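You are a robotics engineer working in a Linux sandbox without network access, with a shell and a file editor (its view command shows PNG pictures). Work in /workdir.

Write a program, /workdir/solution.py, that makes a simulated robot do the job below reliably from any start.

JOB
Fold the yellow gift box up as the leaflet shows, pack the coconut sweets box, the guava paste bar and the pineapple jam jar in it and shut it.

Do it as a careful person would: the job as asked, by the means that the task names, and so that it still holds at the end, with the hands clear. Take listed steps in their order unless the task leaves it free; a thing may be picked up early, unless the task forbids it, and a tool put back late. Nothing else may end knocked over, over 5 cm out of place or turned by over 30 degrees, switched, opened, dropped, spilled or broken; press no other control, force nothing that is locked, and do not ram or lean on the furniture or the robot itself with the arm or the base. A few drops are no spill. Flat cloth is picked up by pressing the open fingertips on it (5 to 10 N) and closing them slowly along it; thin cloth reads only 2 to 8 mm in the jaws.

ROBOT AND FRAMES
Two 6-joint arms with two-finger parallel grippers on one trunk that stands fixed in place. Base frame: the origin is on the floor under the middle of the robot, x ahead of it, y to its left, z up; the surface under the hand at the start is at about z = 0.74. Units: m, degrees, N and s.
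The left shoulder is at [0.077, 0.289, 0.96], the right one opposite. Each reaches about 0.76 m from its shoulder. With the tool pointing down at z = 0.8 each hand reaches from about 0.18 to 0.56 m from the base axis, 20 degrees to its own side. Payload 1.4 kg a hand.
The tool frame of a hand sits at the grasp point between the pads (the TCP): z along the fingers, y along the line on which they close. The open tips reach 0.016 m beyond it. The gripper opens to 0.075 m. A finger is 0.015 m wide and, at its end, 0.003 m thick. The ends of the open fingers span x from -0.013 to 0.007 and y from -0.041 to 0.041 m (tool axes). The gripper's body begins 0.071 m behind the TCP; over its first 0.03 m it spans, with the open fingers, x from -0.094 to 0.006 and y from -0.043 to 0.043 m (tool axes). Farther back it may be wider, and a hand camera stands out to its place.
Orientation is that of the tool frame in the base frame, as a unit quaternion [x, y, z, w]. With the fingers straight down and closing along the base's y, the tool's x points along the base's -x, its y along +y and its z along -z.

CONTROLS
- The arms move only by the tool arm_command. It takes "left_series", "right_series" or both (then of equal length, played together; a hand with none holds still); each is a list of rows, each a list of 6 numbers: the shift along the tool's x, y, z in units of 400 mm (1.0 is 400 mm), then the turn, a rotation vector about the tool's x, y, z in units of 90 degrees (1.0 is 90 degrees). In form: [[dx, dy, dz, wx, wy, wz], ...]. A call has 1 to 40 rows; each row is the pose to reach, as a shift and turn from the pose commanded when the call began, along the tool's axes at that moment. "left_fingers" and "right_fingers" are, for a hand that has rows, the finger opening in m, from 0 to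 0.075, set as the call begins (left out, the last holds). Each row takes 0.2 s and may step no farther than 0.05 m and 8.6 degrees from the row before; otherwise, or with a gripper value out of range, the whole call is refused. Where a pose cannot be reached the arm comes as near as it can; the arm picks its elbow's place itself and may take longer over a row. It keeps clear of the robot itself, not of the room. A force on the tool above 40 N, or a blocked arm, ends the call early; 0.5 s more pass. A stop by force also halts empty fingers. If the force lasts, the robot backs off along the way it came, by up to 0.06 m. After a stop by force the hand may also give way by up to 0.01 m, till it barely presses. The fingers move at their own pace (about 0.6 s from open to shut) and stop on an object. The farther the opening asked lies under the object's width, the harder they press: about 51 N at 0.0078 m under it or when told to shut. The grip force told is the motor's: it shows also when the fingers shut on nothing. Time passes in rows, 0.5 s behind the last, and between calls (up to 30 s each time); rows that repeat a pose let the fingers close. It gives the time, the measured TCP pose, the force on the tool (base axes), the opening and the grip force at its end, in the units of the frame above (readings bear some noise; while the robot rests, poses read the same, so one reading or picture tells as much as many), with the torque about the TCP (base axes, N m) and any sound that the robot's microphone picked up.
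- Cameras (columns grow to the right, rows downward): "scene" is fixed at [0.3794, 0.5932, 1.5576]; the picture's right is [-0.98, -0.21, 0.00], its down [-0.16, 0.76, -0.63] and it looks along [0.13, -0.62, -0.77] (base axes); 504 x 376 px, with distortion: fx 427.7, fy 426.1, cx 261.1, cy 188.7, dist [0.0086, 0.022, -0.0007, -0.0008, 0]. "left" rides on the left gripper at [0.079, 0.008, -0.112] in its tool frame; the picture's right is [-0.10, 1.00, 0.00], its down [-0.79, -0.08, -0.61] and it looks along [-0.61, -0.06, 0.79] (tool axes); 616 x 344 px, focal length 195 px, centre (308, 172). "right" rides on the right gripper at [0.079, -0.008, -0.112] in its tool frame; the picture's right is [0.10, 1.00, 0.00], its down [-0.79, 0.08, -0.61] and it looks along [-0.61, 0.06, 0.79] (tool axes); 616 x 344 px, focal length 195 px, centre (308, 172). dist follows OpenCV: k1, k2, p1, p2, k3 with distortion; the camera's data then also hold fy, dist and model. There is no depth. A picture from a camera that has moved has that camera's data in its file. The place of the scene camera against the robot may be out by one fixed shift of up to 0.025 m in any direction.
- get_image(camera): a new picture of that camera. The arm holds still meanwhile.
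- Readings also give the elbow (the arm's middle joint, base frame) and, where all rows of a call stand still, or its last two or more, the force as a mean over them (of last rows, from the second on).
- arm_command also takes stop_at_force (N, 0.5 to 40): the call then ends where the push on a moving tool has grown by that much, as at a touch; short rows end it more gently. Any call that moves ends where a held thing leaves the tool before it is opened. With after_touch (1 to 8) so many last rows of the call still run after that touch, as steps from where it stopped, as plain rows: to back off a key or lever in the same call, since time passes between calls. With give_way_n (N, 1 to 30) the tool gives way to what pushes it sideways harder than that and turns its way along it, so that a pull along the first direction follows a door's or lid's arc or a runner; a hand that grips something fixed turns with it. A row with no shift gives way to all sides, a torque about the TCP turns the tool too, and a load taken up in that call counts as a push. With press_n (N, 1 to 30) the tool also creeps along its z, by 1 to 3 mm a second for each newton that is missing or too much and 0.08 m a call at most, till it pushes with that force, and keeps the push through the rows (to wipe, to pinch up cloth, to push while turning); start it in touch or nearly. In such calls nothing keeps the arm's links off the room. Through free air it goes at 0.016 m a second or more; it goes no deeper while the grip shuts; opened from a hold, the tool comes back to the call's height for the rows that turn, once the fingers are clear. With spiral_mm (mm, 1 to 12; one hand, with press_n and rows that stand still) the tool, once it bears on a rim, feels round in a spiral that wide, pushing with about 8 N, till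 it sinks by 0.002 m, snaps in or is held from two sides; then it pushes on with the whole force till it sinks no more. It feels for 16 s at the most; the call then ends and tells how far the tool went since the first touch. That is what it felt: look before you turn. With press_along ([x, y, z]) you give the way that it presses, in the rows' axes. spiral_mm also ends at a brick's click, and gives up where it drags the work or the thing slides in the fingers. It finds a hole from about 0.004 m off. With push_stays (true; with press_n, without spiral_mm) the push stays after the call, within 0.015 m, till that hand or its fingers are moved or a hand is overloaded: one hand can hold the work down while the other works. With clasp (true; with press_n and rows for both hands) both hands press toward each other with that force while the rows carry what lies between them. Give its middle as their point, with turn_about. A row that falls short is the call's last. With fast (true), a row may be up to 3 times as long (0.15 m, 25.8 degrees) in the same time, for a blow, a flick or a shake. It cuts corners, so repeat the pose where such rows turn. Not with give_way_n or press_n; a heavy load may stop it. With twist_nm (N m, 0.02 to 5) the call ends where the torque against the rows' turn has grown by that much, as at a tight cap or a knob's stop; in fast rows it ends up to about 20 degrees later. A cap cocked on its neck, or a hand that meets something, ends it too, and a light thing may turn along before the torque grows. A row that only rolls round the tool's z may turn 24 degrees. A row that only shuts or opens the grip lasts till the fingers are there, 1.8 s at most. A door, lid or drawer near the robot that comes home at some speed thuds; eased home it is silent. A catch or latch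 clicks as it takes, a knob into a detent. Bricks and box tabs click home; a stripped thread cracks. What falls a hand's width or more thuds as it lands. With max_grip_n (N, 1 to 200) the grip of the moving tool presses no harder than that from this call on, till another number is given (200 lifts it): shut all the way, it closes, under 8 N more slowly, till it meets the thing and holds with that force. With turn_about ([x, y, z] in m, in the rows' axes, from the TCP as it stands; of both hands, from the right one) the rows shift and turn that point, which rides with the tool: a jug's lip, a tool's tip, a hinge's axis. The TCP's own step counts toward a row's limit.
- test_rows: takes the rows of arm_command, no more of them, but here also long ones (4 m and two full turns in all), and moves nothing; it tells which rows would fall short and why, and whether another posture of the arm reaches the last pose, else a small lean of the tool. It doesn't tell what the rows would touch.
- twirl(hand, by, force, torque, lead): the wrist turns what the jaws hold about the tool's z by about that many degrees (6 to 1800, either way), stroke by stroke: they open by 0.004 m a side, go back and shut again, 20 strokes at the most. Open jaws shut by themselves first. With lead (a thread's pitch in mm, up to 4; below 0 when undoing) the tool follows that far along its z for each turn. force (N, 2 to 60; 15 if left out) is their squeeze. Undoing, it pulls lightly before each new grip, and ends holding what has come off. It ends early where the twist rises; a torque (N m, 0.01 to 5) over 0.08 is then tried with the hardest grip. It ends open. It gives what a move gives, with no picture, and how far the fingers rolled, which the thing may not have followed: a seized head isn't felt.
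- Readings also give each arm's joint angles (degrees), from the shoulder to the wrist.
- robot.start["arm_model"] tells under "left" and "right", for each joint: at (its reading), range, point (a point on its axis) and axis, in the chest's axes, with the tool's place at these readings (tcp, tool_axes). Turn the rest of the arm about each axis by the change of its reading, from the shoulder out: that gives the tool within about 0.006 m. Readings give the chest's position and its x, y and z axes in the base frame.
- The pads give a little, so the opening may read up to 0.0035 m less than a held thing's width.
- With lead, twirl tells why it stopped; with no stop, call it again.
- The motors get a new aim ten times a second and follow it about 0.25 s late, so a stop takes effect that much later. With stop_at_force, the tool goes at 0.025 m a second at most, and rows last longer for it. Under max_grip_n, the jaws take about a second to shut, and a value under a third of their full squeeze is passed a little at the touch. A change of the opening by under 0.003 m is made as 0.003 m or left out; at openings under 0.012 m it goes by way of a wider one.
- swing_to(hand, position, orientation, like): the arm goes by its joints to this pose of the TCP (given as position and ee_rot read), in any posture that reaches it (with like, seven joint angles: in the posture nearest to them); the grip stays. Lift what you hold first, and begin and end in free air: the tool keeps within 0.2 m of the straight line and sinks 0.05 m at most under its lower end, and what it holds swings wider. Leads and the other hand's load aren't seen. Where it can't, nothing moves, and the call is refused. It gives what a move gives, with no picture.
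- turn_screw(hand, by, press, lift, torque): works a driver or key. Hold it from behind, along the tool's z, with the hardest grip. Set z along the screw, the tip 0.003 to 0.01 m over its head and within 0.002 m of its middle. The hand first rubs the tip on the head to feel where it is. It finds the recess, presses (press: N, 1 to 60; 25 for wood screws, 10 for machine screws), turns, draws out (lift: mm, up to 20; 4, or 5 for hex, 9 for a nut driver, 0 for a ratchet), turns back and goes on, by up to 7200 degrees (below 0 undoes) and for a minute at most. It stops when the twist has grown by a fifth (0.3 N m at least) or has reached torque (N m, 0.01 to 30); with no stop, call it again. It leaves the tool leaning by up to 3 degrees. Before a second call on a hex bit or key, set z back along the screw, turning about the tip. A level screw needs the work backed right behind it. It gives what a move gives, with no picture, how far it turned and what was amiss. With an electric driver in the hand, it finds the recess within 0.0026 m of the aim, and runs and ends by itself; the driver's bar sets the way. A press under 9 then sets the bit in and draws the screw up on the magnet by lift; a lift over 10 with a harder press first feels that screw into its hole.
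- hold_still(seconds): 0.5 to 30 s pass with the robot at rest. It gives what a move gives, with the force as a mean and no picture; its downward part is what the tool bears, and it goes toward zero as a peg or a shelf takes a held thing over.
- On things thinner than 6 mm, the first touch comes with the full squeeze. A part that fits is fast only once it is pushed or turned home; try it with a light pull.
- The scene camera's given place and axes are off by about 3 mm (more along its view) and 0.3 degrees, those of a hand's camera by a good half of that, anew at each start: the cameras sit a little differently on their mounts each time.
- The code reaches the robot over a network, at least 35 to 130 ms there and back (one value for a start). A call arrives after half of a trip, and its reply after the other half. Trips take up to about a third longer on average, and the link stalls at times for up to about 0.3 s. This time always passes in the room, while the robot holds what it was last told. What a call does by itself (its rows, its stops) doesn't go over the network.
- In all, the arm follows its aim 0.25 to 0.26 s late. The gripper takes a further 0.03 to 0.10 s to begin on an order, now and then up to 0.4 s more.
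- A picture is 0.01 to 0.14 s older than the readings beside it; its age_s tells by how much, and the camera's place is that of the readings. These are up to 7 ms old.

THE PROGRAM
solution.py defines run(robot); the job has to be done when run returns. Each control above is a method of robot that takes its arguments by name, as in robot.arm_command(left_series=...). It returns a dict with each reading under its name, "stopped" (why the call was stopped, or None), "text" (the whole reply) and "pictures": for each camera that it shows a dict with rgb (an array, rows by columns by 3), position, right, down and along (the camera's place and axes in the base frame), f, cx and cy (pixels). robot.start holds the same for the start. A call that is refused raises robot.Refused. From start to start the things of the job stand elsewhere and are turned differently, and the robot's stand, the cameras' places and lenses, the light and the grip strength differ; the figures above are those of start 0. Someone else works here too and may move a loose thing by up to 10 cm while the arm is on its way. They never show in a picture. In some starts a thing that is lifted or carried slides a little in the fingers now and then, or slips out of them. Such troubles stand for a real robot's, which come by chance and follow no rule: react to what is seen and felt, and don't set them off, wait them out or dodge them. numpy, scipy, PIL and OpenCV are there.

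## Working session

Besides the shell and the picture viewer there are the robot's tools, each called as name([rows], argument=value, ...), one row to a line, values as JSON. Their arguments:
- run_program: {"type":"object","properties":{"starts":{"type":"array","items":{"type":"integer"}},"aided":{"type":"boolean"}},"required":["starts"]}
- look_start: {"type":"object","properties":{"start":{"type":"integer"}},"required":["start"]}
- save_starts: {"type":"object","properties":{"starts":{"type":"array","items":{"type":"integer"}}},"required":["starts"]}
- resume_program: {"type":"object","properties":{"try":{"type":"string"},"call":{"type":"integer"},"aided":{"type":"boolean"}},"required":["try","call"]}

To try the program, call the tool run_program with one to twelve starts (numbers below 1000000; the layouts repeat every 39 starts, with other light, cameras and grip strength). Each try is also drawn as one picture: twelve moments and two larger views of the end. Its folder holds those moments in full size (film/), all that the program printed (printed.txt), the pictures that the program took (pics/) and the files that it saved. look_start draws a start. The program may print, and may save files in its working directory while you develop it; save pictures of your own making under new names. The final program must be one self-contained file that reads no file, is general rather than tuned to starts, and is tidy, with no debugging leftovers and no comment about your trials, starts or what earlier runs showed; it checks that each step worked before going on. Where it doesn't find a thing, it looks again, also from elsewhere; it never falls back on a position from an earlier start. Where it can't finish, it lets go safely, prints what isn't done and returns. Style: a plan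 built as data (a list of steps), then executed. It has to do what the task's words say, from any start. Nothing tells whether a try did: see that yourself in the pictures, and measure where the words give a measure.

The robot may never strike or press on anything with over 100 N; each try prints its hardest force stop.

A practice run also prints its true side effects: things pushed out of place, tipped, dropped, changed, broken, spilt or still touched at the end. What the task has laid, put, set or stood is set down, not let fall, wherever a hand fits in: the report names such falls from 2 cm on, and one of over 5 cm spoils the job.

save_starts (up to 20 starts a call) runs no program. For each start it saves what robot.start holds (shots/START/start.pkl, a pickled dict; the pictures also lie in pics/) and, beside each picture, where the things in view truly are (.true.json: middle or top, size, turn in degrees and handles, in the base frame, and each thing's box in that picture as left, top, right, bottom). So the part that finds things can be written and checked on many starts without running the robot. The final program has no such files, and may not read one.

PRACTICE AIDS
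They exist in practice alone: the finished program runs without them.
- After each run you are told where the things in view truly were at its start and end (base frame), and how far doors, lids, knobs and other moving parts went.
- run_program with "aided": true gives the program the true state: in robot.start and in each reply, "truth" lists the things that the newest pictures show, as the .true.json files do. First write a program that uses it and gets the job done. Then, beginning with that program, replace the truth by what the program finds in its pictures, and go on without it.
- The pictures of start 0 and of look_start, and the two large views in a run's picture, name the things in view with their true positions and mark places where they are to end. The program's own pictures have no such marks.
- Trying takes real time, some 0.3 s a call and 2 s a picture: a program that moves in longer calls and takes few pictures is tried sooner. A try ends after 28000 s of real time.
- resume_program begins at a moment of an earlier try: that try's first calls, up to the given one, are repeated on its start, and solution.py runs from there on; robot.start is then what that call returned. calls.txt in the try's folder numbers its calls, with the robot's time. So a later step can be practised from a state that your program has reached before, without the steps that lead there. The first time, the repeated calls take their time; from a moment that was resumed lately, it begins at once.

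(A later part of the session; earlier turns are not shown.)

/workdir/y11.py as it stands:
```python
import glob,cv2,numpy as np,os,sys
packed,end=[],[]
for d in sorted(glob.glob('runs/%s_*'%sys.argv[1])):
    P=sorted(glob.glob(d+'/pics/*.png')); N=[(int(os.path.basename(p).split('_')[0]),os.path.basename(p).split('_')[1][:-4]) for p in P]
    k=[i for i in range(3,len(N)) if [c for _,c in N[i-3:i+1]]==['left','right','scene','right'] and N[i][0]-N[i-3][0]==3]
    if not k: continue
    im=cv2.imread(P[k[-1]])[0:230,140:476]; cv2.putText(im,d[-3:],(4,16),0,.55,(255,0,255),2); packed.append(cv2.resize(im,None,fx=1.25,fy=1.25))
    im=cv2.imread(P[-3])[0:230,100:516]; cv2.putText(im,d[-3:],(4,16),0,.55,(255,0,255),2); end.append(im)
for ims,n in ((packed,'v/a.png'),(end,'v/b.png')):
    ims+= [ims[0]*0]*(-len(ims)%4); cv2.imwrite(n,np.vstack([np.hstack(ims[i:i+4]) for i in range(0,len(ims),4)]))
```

run_program(starts=[301,302,303,304,305,306,307,308,309,310,311,312])

```text
start 301: the program ran to its end; ended at 968 s after 614 calls; force stops 0; side effects: none; picture: runs/118_start301/film.png
truly, at the start (base frame, m): yellow gift box middle [0.48, 0.057, 0.741], turned -84.0 degrees; coconut sweets box middle [0.581, -0.199, 0.765], turned -71.0 degrees; yellow gift box inside top [0.484, 0.057, 0.743], turned -84.0 degrees; guava paste bar middle [0.5, -0.223, 0.762], turned -71.0 degrees; pineapple jam jar middle [0.421, -0.246, 0.769], turned -74.0 degrees; yellow gift box left front ear middle [0.388, 0.168, 0.741], turned to -0.0 degrees (shut 90.0, open 0.0); yellow gift box front wall middle [0.398, 0.049, 0.741], turned to 0.0 degrees (shut 90.0, open 0.0); yellow gift box left outer wall middle [0.468, 0.18, 0.741], turned to -0.0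 degrees (shut 90.0, open 0.0); yellow gift box left wall top middle [0.465, 0.209, 0.741], turned to 0.0 degrees (shut 90.0, open 0.0); yellow gift box left inner wall middle [0.462, 0.237, 0.741], turned to 0.0 degrees (shut 90.0, open 0.0); yellow gift box right front ear middle [0.411, -0.07, 0.741], turned to -0.0 degrees (shut 90.0, open 0.0); sweets board middle [0.5, -0.223, 0.745], turned -74.0 degrees; yellow gift box left back ear middle [0.548, 0.184, 0.741], turned to 0.0 degrees (shut 90.0, open 0.0); yellow gift box right inner wall middle [0.497, -0.123, 0.741], turned to 0.0 degrees (shut 90.0, open 0.0); yellow gift box right outer wall middle [0.492, -0.066, 0.741], turned to -0.0 degrees (shut 90.0, open 0.0); yellow gift box back wall middle [0.561, 0.065, 0.741], turned to -0.0 degrees (shut 90.0, open 0.0)
truly, at the end (base frame, m): yellow gift box left wall top middle [0.339, 0.192, 0.793], turned to 82.6 degrees (shut 90.0, open 0.0); yellow gift box left outer wall middle [0.337, 0.195, 0.767], turned to 89.5 degrees (shut 90.0, open 0.0); yellow gift box left inner wall middle [0.342, 0.189, 0.768], turned to 96.5 degrees (shut 90.0, open 0.0); sweets board middle [0.5, -0.223, 0.745], turned -74.0 degrees; yellow gift box lid middle [0.406, 0.125, 0.79], turned to 90.9 degrees (shut 90.0, open 0.0); yellow gift box back wall middle [0.446, 0.164, 0.767], turned to 91.4 degrees (shut 90.0, open 0.0); yellow gift box front wall middle [0.366, 0.084, 0.767], turned to 89.1 degrees (shut 90.0, open 0.0); yellow gift box right wall top middle [0.473, 0.057, 0.793], turned to 80.6 degrees (shut 90.0, open 0.0); yellow gift box right outer wall middle [0.475, 0.054, 0.767], turned to 89.5 degrees (shut 90.0, open 0.0); yellow gift box right inner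 wall middle [0.47, 0.059, 0.769], turned to 98.5 degrees (shut 90.0, open 0.0)
truly, parts that move: yellow gift box left front ear turns from 90 (shut) to 0 (open) degrees: -0 at the start, -0 to 160 on the way, 89.5 at the end; yellow gift box front wall turns from 90 (shut) to 0 (open) degrees: 0 at the start, 0 to 94.6 on the way, 89.1 at the end; yellow gift box left outer wall turns from 90 (shut) to 0 (open) degrees: -0 at the start, -0 to 90.5 on the way, 89.5 at the end; yellow gift box left wall top turns from 90 (shut) to 0 (open) degrees: 0 at the start, 0 to 98.8 on the way, 82.6 at the end; yellow gift box left inner wall turns from 90 (shut) to 0 (open) degrees: 0 at the start, 0 to 107.6 on the way, 96.5 at the end; yellow gift box right front ear turns from 90 (shut) to 0 (open) degrees: -0 at the start, -0 to 153.1 on the way, 89.5 at the end; yellow gift box left back ear turns from 90 (shut) to 0 (open) degrees: 0 at the start, -32.2 to 147.7 on the way, 89.5 at the end; yellow gift box right inner wall turns from 90 (shut) to 0 (open) degrees: 0 at the start, 0 to 101.6 on the way, 98.5 at the end
The box is folded, packed and shut.

start 302: the program ran to its end; ended at 949 s after 623 calls; force stops 0; side effects: none; picture: runs/118_start302/film.png
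truly, at the start (base frame, m): yellow gift box middle [0.422, 0.139, 0.741], turned -76.0 degrees; coconut sweets box middle [0.581, -0.213, 0.765], turned -93.0 degrees; yellow gift box inside top [0.426, 0.14, 0.743], turned -76.0 degrees; guava paste bar middle [0.496, -0.203, 0.762], turned -93.0 degrees; pineapple jam jar middle [0.415, -0.194, 0.769], turned -96.0 degrees; yellow gift box front wall middle [0.343, 0.119, 0.741], turned to 0.0 degrees (shut 90.0, open 0.0); yellow gift box left front ear middle [0.314, 0.235, 0.741], turned to -0.0 degrees (shut 90.0, open 0.0); yellow gift box left outer wall middle [0.391, 0.259, 0.741], turned to -0.0 degrees (shut 90.0, open 0.0); yellow gift box left wall top middle [0.384, 0.287, 0.741], turned to 0.0 degrees (shut 90.0, open 0.0); yellow gift box back wall middle [0.501, 0.159, 0.741], turned to -0.0 degrees (shut 90.0, open 0.0); yellow gift box left inner wall middle [0.377, 0.314, 0.741], turned to 0.0 degrees (shut 90.0, open 0.0); yellow gift box left back ear middle [0.47, 0.275, 0.741], turned to 0.0 degrees (shut 90.0, open 0.0); yellow gift box right front ear middle [0.373, 0.003, 0.741], turned to -0.0 degrees (shut 90.0, open 0.0); yellow gift box right outer wall middle [0.453, 0.019, 0.741], turned to -0.0 degrees (shut 90.0, open 0.0); yellow gift box right wall top middle [0.46, -0.009, 0.741], turned to 0.0 degrees (shut 90.0, open 0.0); yellow gift box right back ear middle [0.53, 0.043, 0.741], turned to 0.0 degrees (shut 90.0, open 0.0)
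truly, at the end (base frame, m): yellow gift box left wall top middle [0.34, 0.192, 0.793], turned to 80.0 degrees (shut 90.0, open 0.0); yellow gift box left outer wall middle [0.338, 0.194, 0.767], turned to 89.5 degrees (shut 90.0, open 0.0); yellow gift box left inner wall middle [0.343, 0.189, 0.769], turned to 99.1 degrees (shut 90.0, open 0.0); sweets board middle [0.496, -0.203, 0.745], turned -96.0 degrees; yellow gift box lid middle [0.406, 0.123, 0.79], turned to 90.9 degrees (shut 90.0, open 0.0); yellow gift box tuck flap middle [0.368, 0.085, 0.766], turned to 88.7 degrees (shut 90.0, open 0.0); yellow gift box front wall middle [0.365, 0.083, 0.767], turned to 89.1 degrees (shut 90.0, open 0.0); yellow gift box right wall top middle [0.472, 0.055, 0.793], turned to 81.2 degrees (shut 90.0, open 0.0); yellow gift box right outer wall middle [0.475, 0.052, 0.767], turned to 89.5 degrees (shut 90.0, open 0.0); yellow gift box right lid wing middle [0.466, 0.06, 0.772], turned to 90.3 degrees (shut 90.0, open 0.0); yellow gift box right inner wall middle [0.47, 0.057, 0.769], turned to 97.9 degrees (shut 90.0, open 0.0)
truly, parts that move: yellow gift box front wall turns from 90 (shut) to 0 (open) degrees: 0 at the start, 0 to 95.7 on the way, 89.1 at the end; yellow gift box left front ear turns from 90 (shut) to 0 (open) degrees: -0 at the start, -0 to 159.8 on the way, 89.5 at the end; yellow gift box left outer wall turns from 90 (shut) to 0 (open) degrees: -0 at the start, -0 to 90.5 on the way, 89.5 at the end; yellow gift box left wall top turns from 90 (shut) to 0 (open) degrees: 0 at the start, 0 to 98.2 on the way, 80 at the end; yellow gift box back wall turns from 90 (shut) to 0 (open) degrees: -0 at the start, -0 to 149.2 on the way, 91.4 at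 the end; yellow gift box left inner wall turns from 90 (shut) to 0 (open) degrees: 0 at the start, 0 to 108.8 on the way, 99.1 at the end; yellow gift box left back ear turns from 90 (shut) to 0 (open) degrees: 0 at the start, -33 to 146.7 on the way, 89.5 at the end; yellow gift box right front ear turns from 90 (shut) to 0 (open) degrees: -0 at the start, -0 to 148.9 on the way, 89.5 at the end
pack the coconut sweets box: the coconut sweets box is no longer in its place
The box is folded, packed and shut.

start 303: the program ran to its end; ended at 944 s after 616 calls; force stops 0; side effects: none; picture: runs/118_start303/film.png
truly, at the start (base frame, m): yellow gift box middle [0.417, 0.124, 0.741], turned -114.0 degrees; coconut sweets box middle [0.578, -0.201, 0.765], turned -81.0 degrees; yellow gift box inside top [0.421, 0.122, 0.743], turned -114.0 degrees; guava paste bar middle [0.493, -0.21, 0.762], turned -81.0 degrees; pineapple jam jar middle [0.412, -0.218, 0.769], turned -84.0 degrees; yellow gift box right front ear middle [0.295, 0.047, 0.741], turned to -0.0 degrees (shut 90.0, open 0.0); yellow gift box front wall middle [0.342, 0.157, 0.741], turned to 0.0 degrees (shut 90.0, open 0.0); yellow gift box right outer wall middle [0.366, 0.01, 0.741], turned to -0.0 degrees (shut 90.0, open 0.0); yellow gift box right wall top middle [0.355, -0.016, 0.741], turned to 0.0 degrees (shut 90.0, open 0.0); yellow gift box right inner wall middle [0.343, -0.042, 0.741], turned to 0.0 degrees (shut 90.0, open 0.0); yellow gift box right back ear middle [0.442, -0.019, 0.741], turned to 0.0 degrees (shut 90.0, open 0.0); yellow gift box back wall middle [0.492, 0.09, 0.741], turned to -0.0 degrees (shut 90.0, open 0.0); yellow gift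 box left front ear middle [0.392, 0.266, 0.741], turned to -0.0 degrees (shut 90.0, open 0.0); yellow gift box left outer wall middle [0.468, 0.237, 0.741], turned to -0.0 degrees (shut 90.0, open 0.0); sweets board middle [0.493, -0.21, 0.745], turned -84.0 degrees; yellow gift box right lid wing middle [0.524, -0.04, 0.741], turned to 0.0 degrees (shut 90.0, open 0.0)
truly, at the end (base frame, m): yellow gift box left wall top middle [0.354, 0.19, 0.793], turned to 81.8 degrees (shut 90.0, open 0.0); yellow gift box left outer wall middle [0.352, 0.192, 0.767], turned to 89.5 degrees (shut 90.0, open 0.0); yellow gift box left inner wall middle [0.357, 0.187, 0.768], turned to 97.4 degrees (shut 90.0, open 0.0); yellow gift box left lid wing middle [0.36, 0.184, 0.772], turned to 88.8 degrees (shut 90.0, open 0.0); sweets board middle [0.493, -0.21, 0.745], turned -84.0 degrees; yellow gift box lid middle [0.421, 0.122, 0.79], turned to 90.8 degrees (shut 90.0, open 0.0); yellow gift box back wall middle [0.461, 0.161, 0.767], turned to 91.4 degrees (shut 90.0, open 0.0); yellow gift box front wall middle [0.381, 0.082, 0.767], turned to 89.0 degrees (shut 90.0, open 0.0); yellow gift box right wall top middle [0.488, 0.054, 0.793], turned to 79.8 degrees (shut 90.0, open 0.0); yellow gift box right outer wall middle [0.49, 0.052, 0.767], turned to 89.5 degrees (shut 90.0, open 0.0); yellow gift box right inner wall middle [0.485, 0.057, 0.769], turned to 99.3 degrees (shut 90.0, open 0.0)
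truly, parts that move: yellow gift box right front ear turns from 90 (shut) to 0 (open) degrees: -0 at the start, -0 to 159.9 on the way, 89.5 at the end; yellow gift box front wall turns from 90 (shut) to 0 (open) degrees: 0 at the start, 0 to 97.2 on the way, 89 at the end; yellow gift box right outer wall turns from 90 (shut) to 0 (open) degrees: -0 at the start, -0.4 to 90.5 on the way, 89.5 at the end; yellow gift box right wall top turns from 90 (shut) to 0 (open) degrees: 0 at the start, 0 to 99.3 on the way, 79.8 at the end; yellow gift box right inner wall turns from 90 (shut) to 0 (open) degrees: 0 at the start, 0 to 111 on the way, 99.3 at the end; yellow gift box right back ear turns from 90 (shut) to 0 (open) degrees: 0 at the start, -28.1 to 154.9 on the way, 89.5 at the end; yellow gift box back wall turns from 90 (shut) to 0 (open) degrees: -0 at the start, -0 to 148.1 on the way, 91.4 at the end; yellow gift box left front ear turns from 90 (shut) to 0 (open) degrees: -0 at the start, -0 to 159.4 on the way, 89.5 at the end
The box is folded, packed and shut.

start 304: the program ran to its end; ended at 979 s after 635 calls; force stops 0; side effects: none; picture: runs/118_start304/film.png
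truly, at the start (base frame, m): yellow gift box middle [0.488, 0.141, 0.741], turned -80.0 degrees; coconut sweets box middle [0.605, -0.229, 0.765], turned -101.0 degrees; yellow gift box inside top [0.492, 0.141, 0.743], turned -80.0 degrees; guava paste bar middle [0.522, -0.208, 0.762], turned -101.0 degrees; pineapple jam jar middle [0.443, -0.188, 0.769], turned -104.0 degrees; sweets board middle [0.522, -0.208, 0.745], turned -104.0 degrees; yellow gift box front wall middle [0.407, 0.126, 0.741], turned to 0.0 degrees (shut 90.0, open 0.0); yellow gift box right front ear middle [0.429, 0.009, 0.741], turned to -0.0 degrees (shut 90.0, open 0.0); yellow gift box right inner wall middle [0.519, -0.038, 0.741], turned to 0.0 degrees (shut 90.0, open 0.0); yellow gift box right wall top middle [0.514, -0.01, 0.741], turned to 0.0 degrees (shut 90.0, open 0.0); yellow gift box left front ear middle [0.388, 0.244, 0.741], turned to -0.0 degrees (shut 90.0, open 0.0); yellow gift box right outer wall middle [0.509, 0.018, 0.741], turned to -0.0 degrees (shut 90.0, open 0.0); yellow gift box left outer wall middle [0.466, 0.263, 0.741], turned to -0.0 degrees (shut 90.0, open 0.0); yellow gift box left wall top middle [0.461, 0.291, 0.741], turned to 0.0 degrees (shut 90.0, open 0.0); yellow gift box right back ear middle [0.588, 0.037, 0.741], turned to 0.0 degrees (shut 90.0, open 0.0); yellow gift box left inner wall middle [0.456, 0.319, 0.741], turned to 0.0 degrees (shut 90.0, open 0.0)
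truly, at the end (base frame, m): yellow gift box left wall top middle [0.34, 0.189, 0.793], turned to 81.3 degrees (shut 90.0, open 0.0); yellow gift box left outer wall middle [0.338, 0.191, 0.767], turned to 89.5 degrees (shut 90.0, open 0.0); yellow gift box left inner wall middle [0.343, 0.186, 0.768], turned to 97.8 degrees (shut 90.0, open 0.0); sweets board middle [0.522, -0.208, 0.745], turned -104.0 degrees; yellow gift box lid middle [0.406, 0.121, 0.79], turned to 91.0 degrees (shut 90.0, open 0.0); yellow gift box back wall middle [0.446, 0.159, 0.767], turned to 91.4 degrees (shut 90.0, open 0.0); yellow gift box front wall middle [0.365, 0.081, 0.767], turned to 89.2 degrees (shut 90.0, open 0.0); yellow gift box right wall top middle [0.472, 0.052, 0.793], turned to 80.9 degrees (shut 90.0, open 0.0); yellow gift box right outer wall middle [0.474, 0.049, 0.767], turned to 89.5 degrees (shut 90.0, open 0.0); yellow gift box right inner wall middle [0.47, 0.055, 0.769], turned to 98.2 degrees (shut 90.0, open 0.0)
truly, parts that move: yellow gift box front wall turns from 90 (shut) to 0 (open) degrees: 0 at the start, 0 to 95.3 on the way, 89.2 at the end; yellow gift box right front ear turns from 90 (shut) to 0 (open) degrees: -0 at the start, -0 to 152 on the way, 89.5 at the end; yellow gift box right inner wall turns from 90 (shut) to 0 (open) degrees: 0 at the start, 0 to 108.6 on the way, 98.2 at the end; yellow gift box right wall top turns from 90 (shut) to 0 (open) degrees: 0 at the start, 0 to 98.6 on the way, 80.9 at the end; yellow gift box left front ear turns from 90 (shut) to 0 (open) degrees: -0 at the start, -0 to 158.4 on the way, 89.5 at the end; yellow gift box right outer wall turns from 90 (shut) to 0 (open) degrees: -0 at the start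, -0.6 to 90.5 on the way, 89.5 at the end; yellow gift box left outer wall turns from 90 (shut) to 0 (open) degrees: -0 at the start, -0 to 90.5 on the way, 89.5 at the end; yellow gift box left wall top turns from 90 (shut) to 0 (open) degrees: 0 at the start, 0 to 98.7 on the way, 81.3 at the end
The box is folded, packed and shut.

start 305: the program ran to its end; ended at 964 s after 624 calls; force stops 0; side effects: none; picture: runs/118_start305/film.png
truly, at the start (base frame, m): yellow gift box middle [0.466, 0.116, 0.741], turned -128.0 degrees; coconut sweets box middle [0.595, -0.189, 0.765], turned -68.0 degrees; yellow gift box inside top [0.469, 0.113, 0.743], turned -128.0 degrees; guava paste bar middle [0.515, -0.216, 0.762], turned -68.0 degrees; pineapple jam jar middle [0.437, -0.243, 0.769], turned -71.0 degrees; yellow gift box right front ear middle [0.329, 0.07, 0.741], turned to -0.0 degrees (shut 90.0, open 0.0); sweets board middle [0.515, -0.216, 0.745], turned -71.0 degrees; yellow gift box right inner wall middle [0.355, -0.028, 0.741], turned to 0.0 degrees (shut 90.0, open 0.0); yellow gift box right wall top middle [0.373, -0.005, 0.741], turned to 0.0 degrees (shut 90.0, open 0.0); yellow gift box right outer wall middle [0.39, 0.017, 0.741], turned to -0.0 degrees (shut 90.0, open 0.0); yellow gift box right back ear middle [0.457, -0.028, 0.741], turned to 0.0 degrees (shut 90.0, open 0.0); yellow gift box front wall middle [0.401, 0.166, 0.741], turned to 0.0 degrees (shut 90.0, open 0.0); yellow gift box right lid wing middle [0.531, -0.068, 0.741], turned to 0.0 degrees (shut 90.0, open 0.0); yellow gift box back wall middle [0.531, 0.066, 0.741], turned to -0.0 degrees (shut 90.0, open 0.0); yellow gift box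 left front ear middle [0.474, 0.26, 0.741], turned to -0.0 degrees (shut 90.0, open 0.0); yellow gift box lid middle [0.594, 0.017, 0.741], turned to -0.0 degrees (shut 90.0, open 0.0)
truly, at the end (base frame, m): yellow gift box left wall top middle [0.349, 0.192, 0.793], turned to 81.5 degrees (shut 90.0, open 0.0); yellow gift box left outer wall middle [0.346, 0.194, 0.767], turned to 89.5 degrees (shut 90.0, open 0.0); yellow gift box left inner wall middle [0.351, 0.189, 0.768], turned to 97.6 degrees (shut 90.0, open 0.0); sweets board middle [0.515, -0.216, 0.745], turned -71.0 degrees; yellow gift box lid middle [0.417, 0.125, 0.79], turned to 90.7 degrees (shut 90.0, open 0.0); yellow gift box back wall middle [0.456, 0.165, 0.767], turned to 91.4 degrees (shut 90.0, open 0.0); yellow gift box tuck flap middle [0.379, 0.087, 0.766], turned to 89.6 degrees (shut 90.0, open 0.0); yellow gift box front wall middle [0.376, 0.085, 0.767], turned to 89.1 degrees (shut 90.0, open 0.0); yellow gift box right wall top middle [0.484, 0.058, 0.793], turned to 79.9 degrees (shut 90.0, open 0.0); yellow gift box right outer wall middle [0.486, 0.056, 0.767], turned to 89.5 degrees (shut 90.0, open 0.0); yellow gift box right inner wall middle [0.481, 0.061, 0.769], turned to 99.2 degrees (shut 90.0, open 0.0)
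truly, parts that move: yellow gift box right front ear turns from 90 (shut) to 0 (open) degrees: -0 at the start, -0 to 153.9 on the way, 89.5 at the end; yellow gift box right inner wall turns from 90 (shut) to 0 (open) degrees: 0 at the start, 0 to 106.9 on the way, 99.2 at the end; yellow gift box right wall top turns from 90 (shut) to 0 (open) degrees: 0 at the start, 0 to 99.3 on the way, 79.9 at the end; yellow gift box right outer wall turns from 90 (shut) to 0 (open) degrees: -0 at the start, -0.5 to 90.5 on the way, 89.5 at the end; yellow gift box right back ear turns from 90 (shut) to 0 (open) degrees: 0 at the start, -28.7 to 153.9 on the way, 89.5 at the end; yellow gift box front wall turns from 90 (shut) to 0 (open) degrees: 0 at the start, 0 to 96.2 on the way, 89.1 at the end; yellow gift box right lid wing turns from 90 (shut) to 0 (open) degrees: 0 at the start, 0 to 169 on the way, 98.8 at the end; yellow gift box back wall turns from 90 (shut) to 0 (open) degrees: -0 at the start, -0 to 148.3 on the way, 91.4 at the end
pack the pineapple jam jar: the pineapple jam jar is no longer in its place
The box is folded, packed and shut.

start 306: the program ran to its end; ended at 978 s after 627 calls; force stops 0; side effects: none; picture: runs/118_start306/film.png
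truly, at the start (base frame, m): yellow gift box middle [0.466, 0.153, 0.741], turned -91.0 degrees; coconut sweets box middle [0.594, -0.19, 0.765], turned -69.0 degrees; yellow gift box inside top [0.47, 0.153, 0.743], turned -91.0 degrees; guava paste bar middle [0.513, -0.216, 0.762], turned -69.0 degrees; pineapple jam jar middle [0.435, -0.241, 0.769], turned -72.0 degrees; yellow gift box front wall middle [0.384, 0.155, 0.741], turned to 0.0 degrees (shut 90.0, open 0.0); yellow gift box right front ear middle [0.382, 0.035, 0.741], turned to -0.0 degrees (shut 90.0, open 0.0); yellow gift box right outer wall middle [0.463, 0.029, 0.741], turned to -0.0 degrees (shut 90.0, open 0.0); yellow gift box left front ear middle [0.388, 0.274, 0.741], turned to -0.0 degrees (shut 90.0, open 0.0); yellow gift box right wall top middle [0.462, 0.0, 0.741], turned to 0.0 degrees (shut 90.0, open 0.0); yellow gift box right inner wall middle [0.461, -0.028, 0.741], turned to 0.0 degrees (shut 90.0, open 0.0); yellow gift box left outer wall middle [0.469, 0.277, 0.741], turned to -0.0 degrees (shut 90.0, open 0.0); yellow gift box back wall middle [0.548, 0.151, 0.741], turned to -0.0 degrees (shut 90.0, open 0.0); yellow gift box left wall top middle [0.47, 0.306, 0.741], turned to 0.0 degrees (shut 90.0, open 0.0); yellow gift box right back ear middle [0.544, 0.031, 0.741], turned to 0.0 degrees (shut 90.0, open 0.0); sweets board middle [0.513, -0.216, 0.745], turned -72.0 degrees
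truly, at the end (base frame, m): yellow gift box left wall top middle [0.34, 0.196, 0.793], turned to 83.3 degrees (shut 90.0, open 0.0); yellow gift box left outer wall middle [0.338, 0.198, 0.767], turned to 89.5 degrees (shut 90.0, open 0.0); yellow gift box left inner wall middle [0.343, 0.193, 0.768], turned to 95.8 degrees (shut 90.0, open 0.0); sweets board middle [0.513, -0.216, 0.745], turned -72.0 degrees; yellow gift box lid middle [0.408, 0.128, 0.79], turned to 90.9 degrees (shut 90.0, open 0.0); yellow gift box back wall middle [0.447, 0.167, 0.767], turned to 91.4 degrees (shut 90.0, open 0.0); yellow gift box front wall middle [0.367, 0.088, 0.767], turned to 89.1 degrees (shut 90.0, open 0.0); yellow gift box right wall top middle [0.474, 0.06, 0.793], turned to 80.7 degrees (shut 90.0, open 0.0); yellow gift box right outer wall middle [0.477, 0.058, 0.767], turned to 89.5 degrees (shut 90.0, open 0.0); yellow gift box right lid wing middle [0.469, 0.066, 0.772], turned to 88.8 degrees (shut 90.0, open 0.0); yellow gift box right inner wall middle [0.472, 0.063, 0.769], turned to 98.4 degrees (shut 90.0, open 0.0)
truly, parts that move: yellow gift box front wall turns from 90 (shut) to 0 (open) degrees: 0 at the start, 0 to 95.8 on the way, 89.1 at the end; yellow gift box right front ear turns from 90 (shut) to 0 (open) degrees: -0 at the start, -0 to 154.7 on the way, 89.5 at the end; yellow gift box right outer wall turns from 90 (shut) to 0 (open) degrees: -0 at the start, -0.6 to 90.5 on the way, 89.5 at the end; yellow gift box left front ear turns from 90 (shut) to 0 (open) degrees: -0 at the start, -0 to 160.5 on the way, 89.5 at the end; yellow gift box right wall top turns from 90 (shut) to 0 (open) degrees: 0 at the start, 0 to 98.8 on the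 way, 80.7 at the end; yellow gift box right inner wall turns from 90 (shut) to 0 (open) degrees: 0 at the start, 0 to 109.6 on the way, 98.4 at the end; yellow gift box left outer wall turns from 90 (shut) to 0 (open) degrees: -0 at the start, -0 to 90.5 on the way, 89.5 at the end; yellow gift box back wall turns from 90 (shut) to 0 (open) degrees: -0 at the start, -0 to 146.9 on the way, 91.4 at the end
The box is folded, packed and shut.

start 307: the program ran to its end; ended at 945 s after 621 calls; force stops 0; side effects: none; picture: runs/118_start307/film.png
truly, at the start (base frame, m): yellow gift box middle [0.471, 0.139, 0.741], turned -127.0 degrees; coconut sweets box middle [0.607, -0.223, 0.765], turned -90.0 degrees; yellow gift box inside top [0.474, 0.137, 0.743], turned -127.0 degrees; guava paste bar middle [0.522, -0.218, 0.762], turned -90.0 degrees; pineapple jam jar middle [0.44, -0.214, 0.769], turned -93.0 degrees; yellow gift box right front ear middle [0.334, 0.093, 0.741], turned to -0.0 degrees (shut 90.0, open 0.0); yellow gift box right outer wall middle [0.396, 0.041, 0.741], turned to -0.0 degrees (shut 90.0, open 0.0); yellow gift box right wall top middle [0.378, 0.018, 0.741], turned to 0.0 degrees (shut 90.0, open 0.0); yellow gift box front wall middle [0.406, 0.189, 0.741], turned to 0.0 degrees (shut 90.0, open 0.0); yellow gift box right inner wall middle [0.361, -0.005, 0.741], turned to 0.0 degrees (shut 90.0, open 0.0); yellow gift box right back ear middle [0.463, -0.005, 0.741], turned to 0.0 degrees (shut 90.0, open 0.0); yellow gift box back wall middle [0.536, 0.089, 0.741], turned to -0.0 degrees (shut 90.0, open 0.0); yellow gift box left front ear middle [0.479, 0.283, 0.741], turned to -0.0 degrees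 (shut 90.0, open 0.0); sweets board middle [0.522, -0.218, 0.745], turned -93.0 degrees; yellow gift box left outer wall middle [0.546, 0.238, 0.741], turned to -0.0 degrees (shut 90.0, open 0.0); yellow gift box right lid wing middle [0.538, -0.044, 0.741], turned to 0.0 degrees (shut 90.0, open 0.0)
truly, at the end (base frame, m): yellow gift box left wall top middle [0.34, 0.195, 0.793], turned to 81.8 degrees (shut 90.0, open 0.0); yellow gift box left outer wall middle [0.338, 0.197, 0.767], turned to 89.5 degrees (shut 90.0, open 0.0); yellow gift box left inner wall middle [0.343, 0.192, 0.768], turned to 97.3 degrees (shut 90.0, open 0.0); sweets board middle [0.522, -0.218, 0.745], turned -93.0 degrees; yellow gift box lid middle [0.407, 0.127, 0.79], turned to 91.0 degrees (shut 90.0, open 0.0); yellow gift box back wall middle [0.447, 0.166, 0.767], turned to 91.3 degrees (shut 90.0, open 0.0); yellow gift box front wall middle [0.366, 0.087, 0.767], turned to 89.2 degrees (shut 90.0, open 0.0); yellow gift box right wall top middle [0.474, 0.059, 0.793], turned to 80.3 degrees (shut 90.0, open 0.0); yellow gift box right outer wall middle [0.476, 0.057, 0.767], turned to 89.5 degrees (shut 90.0, open 0.0); yellow gift box right inner wall middle [0.471, 0.062, 0.769], turned to 98.8 degrees (shut 90.0, open 0.0)
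truly, parts that move: yellow gift box right front ear turns from 90 (shut) to 0 (open) degrees: -0 at the start, -0 to 159.3 on the way, 89.5 at the end; yellow gift box right outer wall turns from 90 (shut) to 0 (open) degrees: -0 at the start, -0.4 to 90.6 on the way, 89.5 at the end; yellow gift box right wall top turns from 90 (shut) to 0 (open) degrees: 0 at the start, 0 to 98.9 on the way, 80.3 at the end; yellow gift box front wall turns from 90 (shut) to 0 (open) degrees: 0 at the start, 0 to 96.3 on the way, 89.2 at the end; yellow gift box right inner wall turns from 90 (shut) to 0 (open) degrees: 0 at the start, 0 to 103 on the way, 98.8 at the end; yellow gift box right back ear turns from 90 (shut) to 0 (open) degrees: 0 at the start, -28 to 152.4 on the way, 89.5 at the end; yellow gift box back wall turns from 90 (shut) to 0 (open) degrees: -0 at the start, -0 to 148.1 on the way, 91.3 at the end; yellow gift box left front ear turns from 90 (shut) to 0 (open) degrees: -0 at the start, -0 to 157.3 on the way, 89.5 at the end
The box is folded, packed and shut.

start 308: the program ran to its end; ended at 1026 s after 653 calls; force stops 0; side effects: none; picture: runs/118_start308/film.png
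truly, at the start (base frame, m): yellow gift box middle [0.493, 0.06, 0.741], turned -72.0 degrees; coconut sweets box middle [0.61, -0.186, 0.765], turned -63.0 degrees; yellow gift box inside top [0.497, 0.061, 0.743], turned -72.0 degrees; guava paste bar middle [0.533, -0.222, 0.762], turned -63.0 degrees; pineapple jam jar middle [0.458, -0.255, 0.769], turned -66.0 degrees; yellow gift box left front ear middle [0.38, 0.149, 0.741], turned to -0.0 degrees (shut 90.0, open 0.0); yellow gift box front wall middle [0.415, 0.035, 0.741], turned to 0.0 degrees (shut 90.0, open 0.0); yellow gift box left outer wall middle [0.455, 0.178, 0.741], turned to -0.0 degrees (shut 90.0, open 0.0); yellow gift box left wall top middle [0.446, 0.205, 0.741], turned to 0.0 degrees (shut 90.0, open 0.0); sweets board middle [0.533, -0.222, 0.745], turned -66.0 degrees; yellow gift box left inner wall middle [0.437, 0.232, 0.741], turned to 0.0 degrees (shut 90.0, open 0.0); yellow gift box right front ear middle [0.453, -0.079, 0.741], turned to -0.0 degrees (shut 90.0, open 0.0); yellow gift box right inner wall middle [0.549, -0.113, 0.741], turned to 0.0 degrees (shut 90.0, open 0.0); yellow gift box right wall top middle [0.54, -0.086, 0.741], turned to 0.0 degrees (shut 90.0, open 0.0); yellow gift box left back ear middle [0.533, 0.198, 0.741], turned to 0.0 degrees (shut 90.0, open 0.0); yellow gift box right outer wall middle [0.531, -0.058, 0.741], turned to -0.0 degrees (shut 90.0, open 0.0)
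truly, at the end (base frame, m): yellow gift box left wall top middle [0.348, 0.19, 0.793], turned to 82.5 degrees (shut 90.0, open 0.0); yellow gift box left outer wall middle [0.346, 0.192, 0.767], turned to 89.5 degrees (shut 90.0, open 0.0); yellow gift box left inner wall middle [0.351, 0.187, 0.768], turned to 96.6 degrees (shut 90.0, open 0.0); yellow gift box left lid wing middle [0.353, 0.184, 0.772], turned to 89.3 degrees (shut 90.0, open 0.0); sweets board middle [0.533, -0.222, 0.745], turned -66.0 degrees; yellow gift box lid middle [0.414, 0.121, 0.79], turned to 90.9 degrees (shut 90.0, open 0.0); yellow gift box back wall middle [0.454, 0.159, 0.767], turned to 91.4 degrees (shut 90.0, open 0.0); yellow gift box tuck flap middle [0.374, 0.083, 0.766], turned to 88.7 degrees (shut 90.0, open 0.0); yellow gift box front wall middle [0.372, 0.082, 0.767], turned to 89.1 degrees (shut 90.0, open 0.0); yellow gift box right wall top middle [0.479, 0.051, 0.793], turned to 80.4 degrees (shut 90.0, open 0.0); yellow gift box right outer wall middle [0.481, 0.049, 0.767], turned to 89.5 degrees (shut 90.0, open 0.0); yellow gift box right inner wall middle [0.476, 0.054, 0.769], turned to 98.7 degrees (shut 90.0, open 0.0)
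truly, parts that move: yellow gift box left front ear turns from 90 (shut) to 0 (open) degrees: -0 at the start, -0 to 159.1 on the way, 89.5 at the end; yellow gift box front wall turns from 90 (shut) to 0 (open) degrees: 0 at the start, 0 to 95.7 on the way, 89.1 at the end; yellow gift box left outer wall turns from 90 (shut) to 0 (open) degrees: -0 at the start, -0 to 90.5 on the way, 89.5 at the end; yellow gift box left wall top turns from 90 (shut) to 0 (open) degrees: 0 at the start, 0 to 99.4 on the way, 82.5 at the end; yellow gift box left inner wall turns from 90 (shut) to 0 (open) degrees: 0 at the start, 0 to 108.6 on the way, 96.6 at the end; yellow gift box right front ear turns from 90 (shut) to 0 (open) degrees: -0 at the start, -0 to 157.3 on the way, 89.5 at the end; yellow gift box right inner wall turns from 90 (shut) to 0 (open) degrees: 0 at the start, 0 to 111.3 on the way, 98.7 at the end; yellow gift box right wall top turns from 90 (shut) to 0 (open) degrees: 0 at the start, 0 to 98.8 on the way, 80.4 at the end
pack the pineapple jam jar: the pineapple jam jar is no longer in its place
The box is folded, packed and shut.

start 309: the program ran to its end; ended at 948 s after 631 calls; force stops 1, the hardest at 40 N; side effects: none; picture: runs/118_start309/film.png
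truly, at the start (base frame, m): yellow gift box middle [0.432, 0.116, 0.741], turned -123.0 degrees; coconut sweets box middle [0.565, -0.255, 0.765], turned -110.0 degrees; yellow gift box inside top [0.436, 0.113, 0.743], turned -123.0 degrees; guava paste bar middle [0.487, -0.221, 0.762], turned -110.0 degrees; pineapple jam jar middle [0.412, -0.189, 0.769], turned -113.0 degrees; yellow gift box right front ear middle [0.299, 0.06, 0.741], turned to -0.0 degrees (shut 90.0, open 0.0); yellow gift box front wall middle [0.364, 0.16, 0.741], turned to 0.0 degrees (shut 90.0, open 0.0); yellow gift box right outer wall middle [0.364, 0.012, 0.741], turned to -0.0 degrees (shut 90.0, open 0.0); yellow gift box right wall top middle [0.348, -0.012, 0.741], turned to 0.0 degrees (shut 90.0, open 0.0); yellow gift box right inner wall middle [0.333, -0.036, 0.741], turned to 0.0 degrees (shut 90.0, open 0.0); yellow gift box right back ear middle [0.434, -0.029, 0.741], turned to 0.0 degrees (shut 90.0, open 0.0); yellow gift box left front ear middle [0.43, 0.26, 0.741], turned to -0.0 degrees (shut 90.0, open 0.0); sweets board middle [0.487, -0.221, 0.745], turned -113.0 degrees; yellow gift box back wall middle [0.501, 0.07, 0.741], turned to -0.0 degrees (shut 90.0, open 0.0); yellow gift box left outer wall middle [0.5, 0.219, 0.741], turned to -0.0 degrees (shut 90.0, open 0.0); yellow gift box left wall top middle [0.516, 0.243, 0.741], turned to 0.0 degrees (shut 90.0, open 0.0)
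truly, at the end (base frame, m): yellow gift box left wall top middle [0.339, 0.195, 0.793], turned to 82.0 degrees (shut 90.0, open 0.0); yellow gift box left outer wall middle [0.337, 0.197, 0.767], turned to 89.5 degrees (shut 90.0, open 0.0); yellow gift box left inner wall middle [0.342, 0.192, 0.768], turned to 97.1 degrees (shut 90.0, open 0.0); sweets board middle [0.487, -0.221, 0.745], turned -113.0 degrees; yellow gift box lid middle [0.406, 0.127, 0.79], turned to 91.0 degrees (shut 90.0, open 0.0); yellow gift box back wall middle [0.446, 0.165, 0.767], turned to 91.4 degrees (shut 90.0, open 0.0); yellow gift box front wall middle [0.365, 0.087, 0.767], turned to 89.2 degrees (shut 90.0, open 0.0); yellow gift box right wall top middle [0.472, 0.058, 0.793], turned to 80.0 degrees (shut 90.0, open 0.0); yellow gift box right outer wall middle [0.474, 0.056, 0.767], turned to 89.5 degrees (shut 90.0, open 0.0); yellow gift box right inner wall middle [0.469, 0.061, 0.769], turned to 99.1 degrees (shut 90.0, open 0.0)
truly, parts that move: yellow gift box right front ear turns from 90 (shut) to 0 (open) degrees: -0 at the start, -0 to 154.3 on the way, 89.5 at the end; yellow gift box front wall turns from 90 (shut) to 0 (open) degrees: 0 at the start, 0 to 95.4 on the way, 89.2 at the end; yellow gift box right outer wall turns from 90 (shut) to 0 (open) degrees: -0 at the start, -0.6 to 90.5 on the way, 89.5 at the end; yellow gift box right wall top turns from 90 (shut) to 0 (open) degrees: 0 at the start, -0.1 to 99 on the way, 80 at the end; yellow gift box right inner wall turns from 90 (shut) to 0 (open) degrees: 0 at the start, -0.1 to 112.3 on the way, 99.1 at the end; yellow gift box right back ear turns from 90 (shut) to 0 (open) degrees: 0 at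 the start, -26.7 to 155 on the way, 89.5 at the end; yellow gift box left front ear turns from 90 (shut) to 0 (open) degrees: -0 at the start, -0 to 160.2 on the way, 89.5 at the end; yellow gift box back wall turns from 90 (shut) to 0 (open) degrees: -0 at the start, -0 to 147.2 on the way, 91.4 at the end
start the front wall's crease: the move was stopped: stopped in row 4 (right hand): the force on the tool passed its limit at 40 N (the readings are from after the stop); the commanded pose is now the measured one
The box is folded, packed and shut.

start 310: the program ran to its end; ended at 1072 s after 674 calls; force stops 0; side effects: none; picture: runs/118_start310/film.png
truly, at the start (base frame, m): yellow gift box middle [0.433, 0.134, 0.741], turned -111.0 degrees; coconut sweets box middle [0.619, -0.227, 0.765], turned -85.0 degrees; yellow gift box inside top [0.437, 0.132, 0.743], turned -111.0 degrees; guava paste bar middle [0.534, -0.229, 0.762], turned -85.0 degrees; pineapple jam jar middle [0.452, -0.232, 0.769], turned -88.0 degrees; yellow gift box front wall middle [0.357, 0.163, 0.741], turned to 0.0 degrees (shut 90.0, open 0.0); yellow gift box right front ear middle [0.316, 0.05, 0.741], turned to -0.0 degrees (shut 90.0, open 0.0); yellow gift box right outer wall middle [0.39, 0.018, 0.741], turned to -0.0 degrees (shut 90.0, open 0.0); yellow gift box right wall top middle [0.379, -0.009, 0.741], turned to 0.0 degrees (shut 90.0, open 0.0); yellow gift box left front ear middle [0.4, 0.274, 0.741], turned to -0.0 degrees (shut 90.0, open 0.0); yellow gift box right inner wall middle [0.369, -0.036, 0.741], turned to 0.0 degrees (shut 90.0, open 0.0); yellow gift box back wall middle [0.51, 0.104, 0.741], turned to -0.0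 degrees (shut 90.0, open 0.0); yellow gift box left outer wall middle [0.477, 0.25, 0.741], turned to -0.0 degrees (shut 90.0, open 0.0); yellow gift box right back ear middle [0.467, -0.007, 0.741], turned to 0.0 degrees (shut 90.0, open 0.0); yellow gift box left wall top middle [0.488, 0.277, 0.741], turned to 0.0 degrees (shut 90.0, open 0.0); yellow gift box left inner wall middle [0.498, 0.303, 0.741], turned to 0.0 degrees (shut 90.0, open 0.0)
truly, at the end (base frame, m): yellow gift box left wall top middle [0.355, 0.188, 0.793], turned to 81.8 degrees (shut 90.0, open 0.0); yellow gift box left outer wall middle [0.353, 0.19, 0.767], turned to 89.5 degrees (shut 90.0, open 0.0); yellow gift box left inner wall middle [0.358, 0.185, 0.768], turned to 97.3 degrees (shut 90.0, open 0.0); yellow gift box left lid wing middle [0.361, 0.181, 0.772], turned to 89.7 degrees (shut 90.0, open 0.0); sweets board middle [0.534, -0.229, 0.745], turned -88.0 degrees; yellow gift box lid middle [0.421, 0.119, 0.79], turned to 91.0 degrees (shut 90.0, open 0.0); yellow gift box back wall middle [0.462, 0.157, 0.767], turned to 91.4 degrees (shut 90.0, open 0.0); yellow gift box front wall middle [0.38, 0.079, 0.767], turned to 89.1 degrees (shut 90.0, open 0.0); yellow gift box right wall top middle [0.487, 0.05, 0.793], turned to 80.0 degrees (shut 90.0, open 0.0); yellow gift box right outer wall middle [0.489, 0.047, 0.767], turned to 89.5 degrees (shut 90.0, open 0.0); yellow gift box right lid wing middle [0.481, 0.056, 0.772], turned to 90.9 degrees (shut 90.0, open 0.0); yellow gift box right inner wall middle [0.484, 0.053, 0.769], turned to 99.1 degrees (shut 90.0, open 0.0)
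truly, parts that move: yellow gift box front wall turns from 90 (shut) to 0 (open) degrees: 0 at the start, 0 to 96.4 on the way, 89.1 at the end; yellow gift box right front ear turns from 90 (shut) to 0 (open) degrees: -0 at the start, -0 to 159 on the way, 89.5 at the end; yellow gift box right outer wall turns from 90 (shut) to 0 (open) degrees: -0 at the start, -0.5 to 90.6 on the way, 89.5 at the end; yellow gift box right wall top turns from 90 (shut) to 0 (open) degrees: 0 at the start, 0 to 99 on the way, 80 at the end; yellow gift box left front ear turns from 90 (shut) to 0 (open) degrees: -0 at the start, -0 to 157.9 on the way, 89.5 at the end; yellow gift box right inner wall turns from 90 (shut) to 0 (open) degrees: 0 at the start, 0 to 111 on the way, 99.1 at the end; yellow gift box back wall turns from 90 (shut) to 0 (open) degrees: -0 at the start, -0 to 147.1 on the way, 91.4 at the end; yellow gift box left outer wall turns from 90 (shut) to 0 (open) degrees: -0 at the start, -0 to 90.5 on the way, 89.5 at the end
pack the coconut sweets box: the coconut sweets box is no longer in its place
pack the coconut sweets box: the coconut sweets box is no longer in its place
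pack the guava paste bar: the move was stopped: stopped in row 14 (right hand): the held thing left the tool; the commanded pose is now the measured one
pack the guava paste bar: the move was stopped: stopped in row 4 (right hand): the held thing left the tool; the commanded pose is now the measured one
The box is folded, packed and shut.

start 311: the program ran to its end; ended at 967 s after 643 calls; force stops 0; side effects: none; picture: runs/118_start311/film.png
truly, at the start (base frame, m): yellow gift box middle [0.498, 0.159, 0.741], turned -123.0 degrees; coconut sweets box middle [0.593, -0.187, 0.765], turned -73.0 degrees; yellow gift box inside top [0.501, 0.157, 0.743], turned -123.0 degrees; guava paste bar middle [0.51, -0.207, 0.762], turned -73.0 degrees; pineapple jam jar middle [0.43, -0.226, 0.769], turned -76.0 degrees; yellow gift box right front ear middle [0.365, 0.102, 0.741], turned to -0.0 degrees (shut 90.0, open 0.0); yellow gift box front wall middle [0.429, 0.203, 0.741], turned to 0.0 degrees (shut 90.0, open 0.0); yellow gift box right outer wall middle [0.431, 0.054, 0.741], turned to -0.0 degrees (shut 90.0, open 0.0); yellow gift box right wall top middle [0.415, 0.03, 0.741], turned to 0.0 degrees (shut 90.0, open 0.0); yellow gift box right inner wall middle [0.4, 0.006, 0.741], turned to 0.0 degrees (shut 90.0, open 0.0); yellow gift box right back ear middle [0.501, 0.014, 0.741], turned to 0.0 degrees (shut 90.0, open 0.0); yellow gift box left front ear middle [0.495, 0.303, 0.741], turned to -0.0 degrees (shut 90.0, open 0.0); yellow gift box back wall middle [0.567, 0.114, 0.741], turned to -0.0 degrees (shut 90.0, open 0.0); yellow gift box left outer wall middle [0.565, 0.263, 0.741], turned to -0.0 degrees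 (shut 90.0, open 0.0); yellow gift box left wall top middle [0.581, 0.287, 0.741], turned to 0.0 degrees (shut 90.0, open 0.0); yellow gift box right lid wing middle [0.579, -0.019, 0.741], turned to 0.0 degrees (shut 90.0, open 0.0)
truly, at the end (base frame, m): yellow gift box left wall top middle [0.358, 0.193, 0.793], turned to 82.3 degrees (shut 90.0, open 0.0); yellow gift box left outer wall middle [0.356, 0.196, 0.767], turned to 89.5 degrees (shut 90.0, open 0.0); yellow gift box left inner wall middle [0.361, 0.191, 0.768], turned to 96.9 degrees (shut 90.0, open 0.0); sweets board middle [0.51, -0.207, 0.745], turned -76.0 degrees; yellow gift box lid middle [0.425, 0.126, 0.79], turned to 90.8 degrees (shut 90.0, open 0.0); yellow gift box back wall middle [0.465, 0.165, 0.767], turned to 91.3 degrees (shut 90.0, open 0.0); yellow gift box tuck flap middle [0.387, 0.088, 0.766], turned to 88.9 degrees (shut 90.0, open 0.0); yellow gift box front wall middle [0.385, 0.086, 0.767], turned to 89.2 degrees (shut 90.0, open 0.0); yellow gift box right wall top middle [0.492, 0.058, 0.793], turned to 80.1 degrees (shut 90.0, open 0.0); yellow gift box right outer wall middle [0.494, 0.056, 0.767], turned to 89.5 degrees (shut 90.0, open 0.0); yellow gift box right inner wall middle [0.489, 0.061, 0.769], turned to 98.9 degrees (shut 90.0, open 0.0)
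truly, parts that move: yellow gift box right front ear turns from 90 (shut) to 0 (open) degrees: -0 at the start, -0 to 152.7 on the way, 89.5 at the end; yellow gift box front wall turns from 90 (shut) to 0 (open) degrees: 0 at the start, 0 to 97.1 on the way, 89.2 at the end; yellow gift box right outer wall turns from 90 (shut) to 0 (open) degrees: -0 at the start, -0.6 to 90.5 on the way, 89.5 at the end; yellow gift box right wall top turns from 90 (shut) to 0 (open) degrees: 0 at the start, 0 to 98.8 on the way, 80.1 at the end; yellow gift box right inner wall turns from 90 (shut) to 0 (open) degrees: 0 at the start, 0 to 110.2 on the way, 98.9 at the end; yellow gift box right back ear turns from 90 (shut) to 0 (open) degrees: 0 at the start, -29.4 to 153.3 on the way, 89.5 at the end; yellow gift box left front ear turns from 90 (shut) to 0 (open) degrees: -0 at the start, -0 to 159.1 on the way, 89.5 at the end; yellow gift box back wall turns from 90 (shut) to 0 (open) degrees: -0 at the start, -0 to 148.4 on the way, 91.3 at the end
The box is folded, packed and shut.

start 312: the program ran to its end; ended at 956 s after 612 calls; force stops 0; side effects: none; picture: runs/118_start312/film.png
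truly, at the start (base frame, m): yellow gift box middle [0.398, 0.077, 0.741], turned -82.0 degrees; coconut sweets box middle [0.568, -0.159, 0.765], turned -59.0 degrees; yellow gift box inside top [0.402, 0.078, 0.743], turned -82.0 degrees; guava paste bar middle [0.492, -0.198, 0.762], turned -59.0 degrees; pineapple jam jar middle [0.42, -0.237, 0.769], turned -62.0 degrees; yellow gift box front wall middle [0.317, 0.065, 0.741], turned to -0.0 degrees (shut 90.0, open 0.0); yellow gift box left front ear middle [0.301, 0.184, 0.741], turned to -0.0 degrees (shut 90.0, open 0.0); yellow gift box right front ear middle [0.336, -0.053, 0.741], turned to -0.0 degrees (shut 90.0, open 0.0); yellow gift box left outer wall middle [0.38, 0.2, 0.741], turned to 0.0 degrees (shut 90.0, open 0.0); yellow gift box right inner wall middle [0.425, -0.102, 0.741], turned to 0.0 degrees (shut 90.0, open 0.0); yellow gift box right outer wall middle [0.416, -0.045, 0.741], turned to -0.0 degrees (shut 90.0, open 0.0); sweets board middle [0.492, -0.198, 0.745], turned -62.0 degrees; yellow gift box back wall middle [0.479, 0.09, 0.741], turned to -0.0 degrees (shut 90.0, open 0.0); yellow gift box left wall top middle [0.376, 0.229, 0.741], turned to 0.0 degrees (shut 90.0, open 0.0); yellow gift box right wall top middle [0.421, -0.074, 0.741], turned to 0.0 degrees (shut 90.0, open 0.0); yellow gift box left inner wall middle [0.371, 0.257, 0.741], turned to 0.0 degrees (shut 90.0, open 0.0)
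truly, at the end (base frame, m): yellow gift box left wall top middle [0.356, 0.195, 0.793], turned to 82.0 degrees (shut 90.0, open 0.0); yellow gift box left outer wall middle [0.354, 0.197, 0.767], turned to 89.5 degrees (shut 90.0, open 0.0); yellow gift box left inner wall middle [0.359, 0.192, 0.768], turned to 97.1 degrees (shut 90.0, open 0.0); yellow gift box left lid wing middle [0.361, 0.189, 0.772], turned to 88.8 degrees (shut 90.0, open 0.0); sweets board middle [0.492, -0.198, 0.745], turned -62.0 degrees; yellow gift box lid middle [0.423, 0.127, 0.79], turned to 91.1 degrees (shut 90.0, open 0.0); yellow gift box back wall middle [0.463, 0.166, 0.767], turned to 91.3 degrees (shut 90.0, open 0.0); yellow gift box front wall middle [0.382, 0.087, 0.767], turned to 89.2 degrees (shut 90.0, open 0.0); yellow gift box right wall top middle [0.489, 0.059, 0.793], turned to 80.0 degrees (shut 90.0, open 0.0); yellow gift box right outer wall middle [0.491, 0.056, 0.767], turned to 89.5 degrees (shut 90.0, open 0.0); yellow gift box right inner wall middle [0.487, 0.061, 0.769], turned to 99.0 degrees (shut 90.0, open 0.0)
truly, parts that move: yellow gift box front wall turns from 90 (shut) to 0 (open) degrees: -0 at the start, -0 to 95.2 on the way, 89.2 at the end; yellow gift box left front ear turns from 90 (shut) to 0 (open) degrees: -0 at the start, -0 to 161.1 on the way, 89.5 at the end; yellow gift box right front ear turns from 90 (shut) to 0 (open) degrees: -0 at the start, -0 to 155 on the way, 89.5 at the end; yellow gift box left outer wall turns from 90 (shut) to 0 (open) degrees: 0 at the start, 0 to 90.5 on the way, 89.5 at the end; yellow gift box right inner wall turns from 90 (shut) to 0 (open) degrees: 0 at the start, 0 to 108.6 on the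 way, 99 at the end; yellow gift box right outer wall turns from 90 (shut) to 0 (open) degrees: -0 at the start, -0.9 to 90.5 on the way, 89.5 at the end; yellow gift box back wall turns from 90 (shut) to 0 (open) degrees: -0 at the start, -0 to 147.2 on the way, 91.3 at the end; yellow gift box left wall top turns from 90 (shut) to 0 (open) degrees: 0 at the start, 0 to 98.8 on the way, 82 at the end
The box is folded, packed and shut.
```

```bash
cd /workdir && python3 y11.py 118 && python3 - <<'P'
import cv2,numpy as np,glob
a=cv2.imread('v/a.png')
ims=[]
for d in sorted(glob.glob('runs/118_*')):
    im=cv2.imread(sorted(glob.glob(d+'/pics/*scene.png'))[-1]); im=cv2.resize(im,(420,313),interpolation=cv2.INTER_AREA)[40:290]; cv2.putText(im,d[-3:],(4,16),0,.55,(255,0,255),2); ims.append(im)
b=np.vstack([np.hstack(ims[i:i+4]) for i in range(0,12,4)])
cv2.imwrite('v/c.png',cv2.resize(np.vstack([a,b]),None,fx=.8,fy=.8,interpolation=cv2.INTER_AREA))
P
```

```text
(no output)
```

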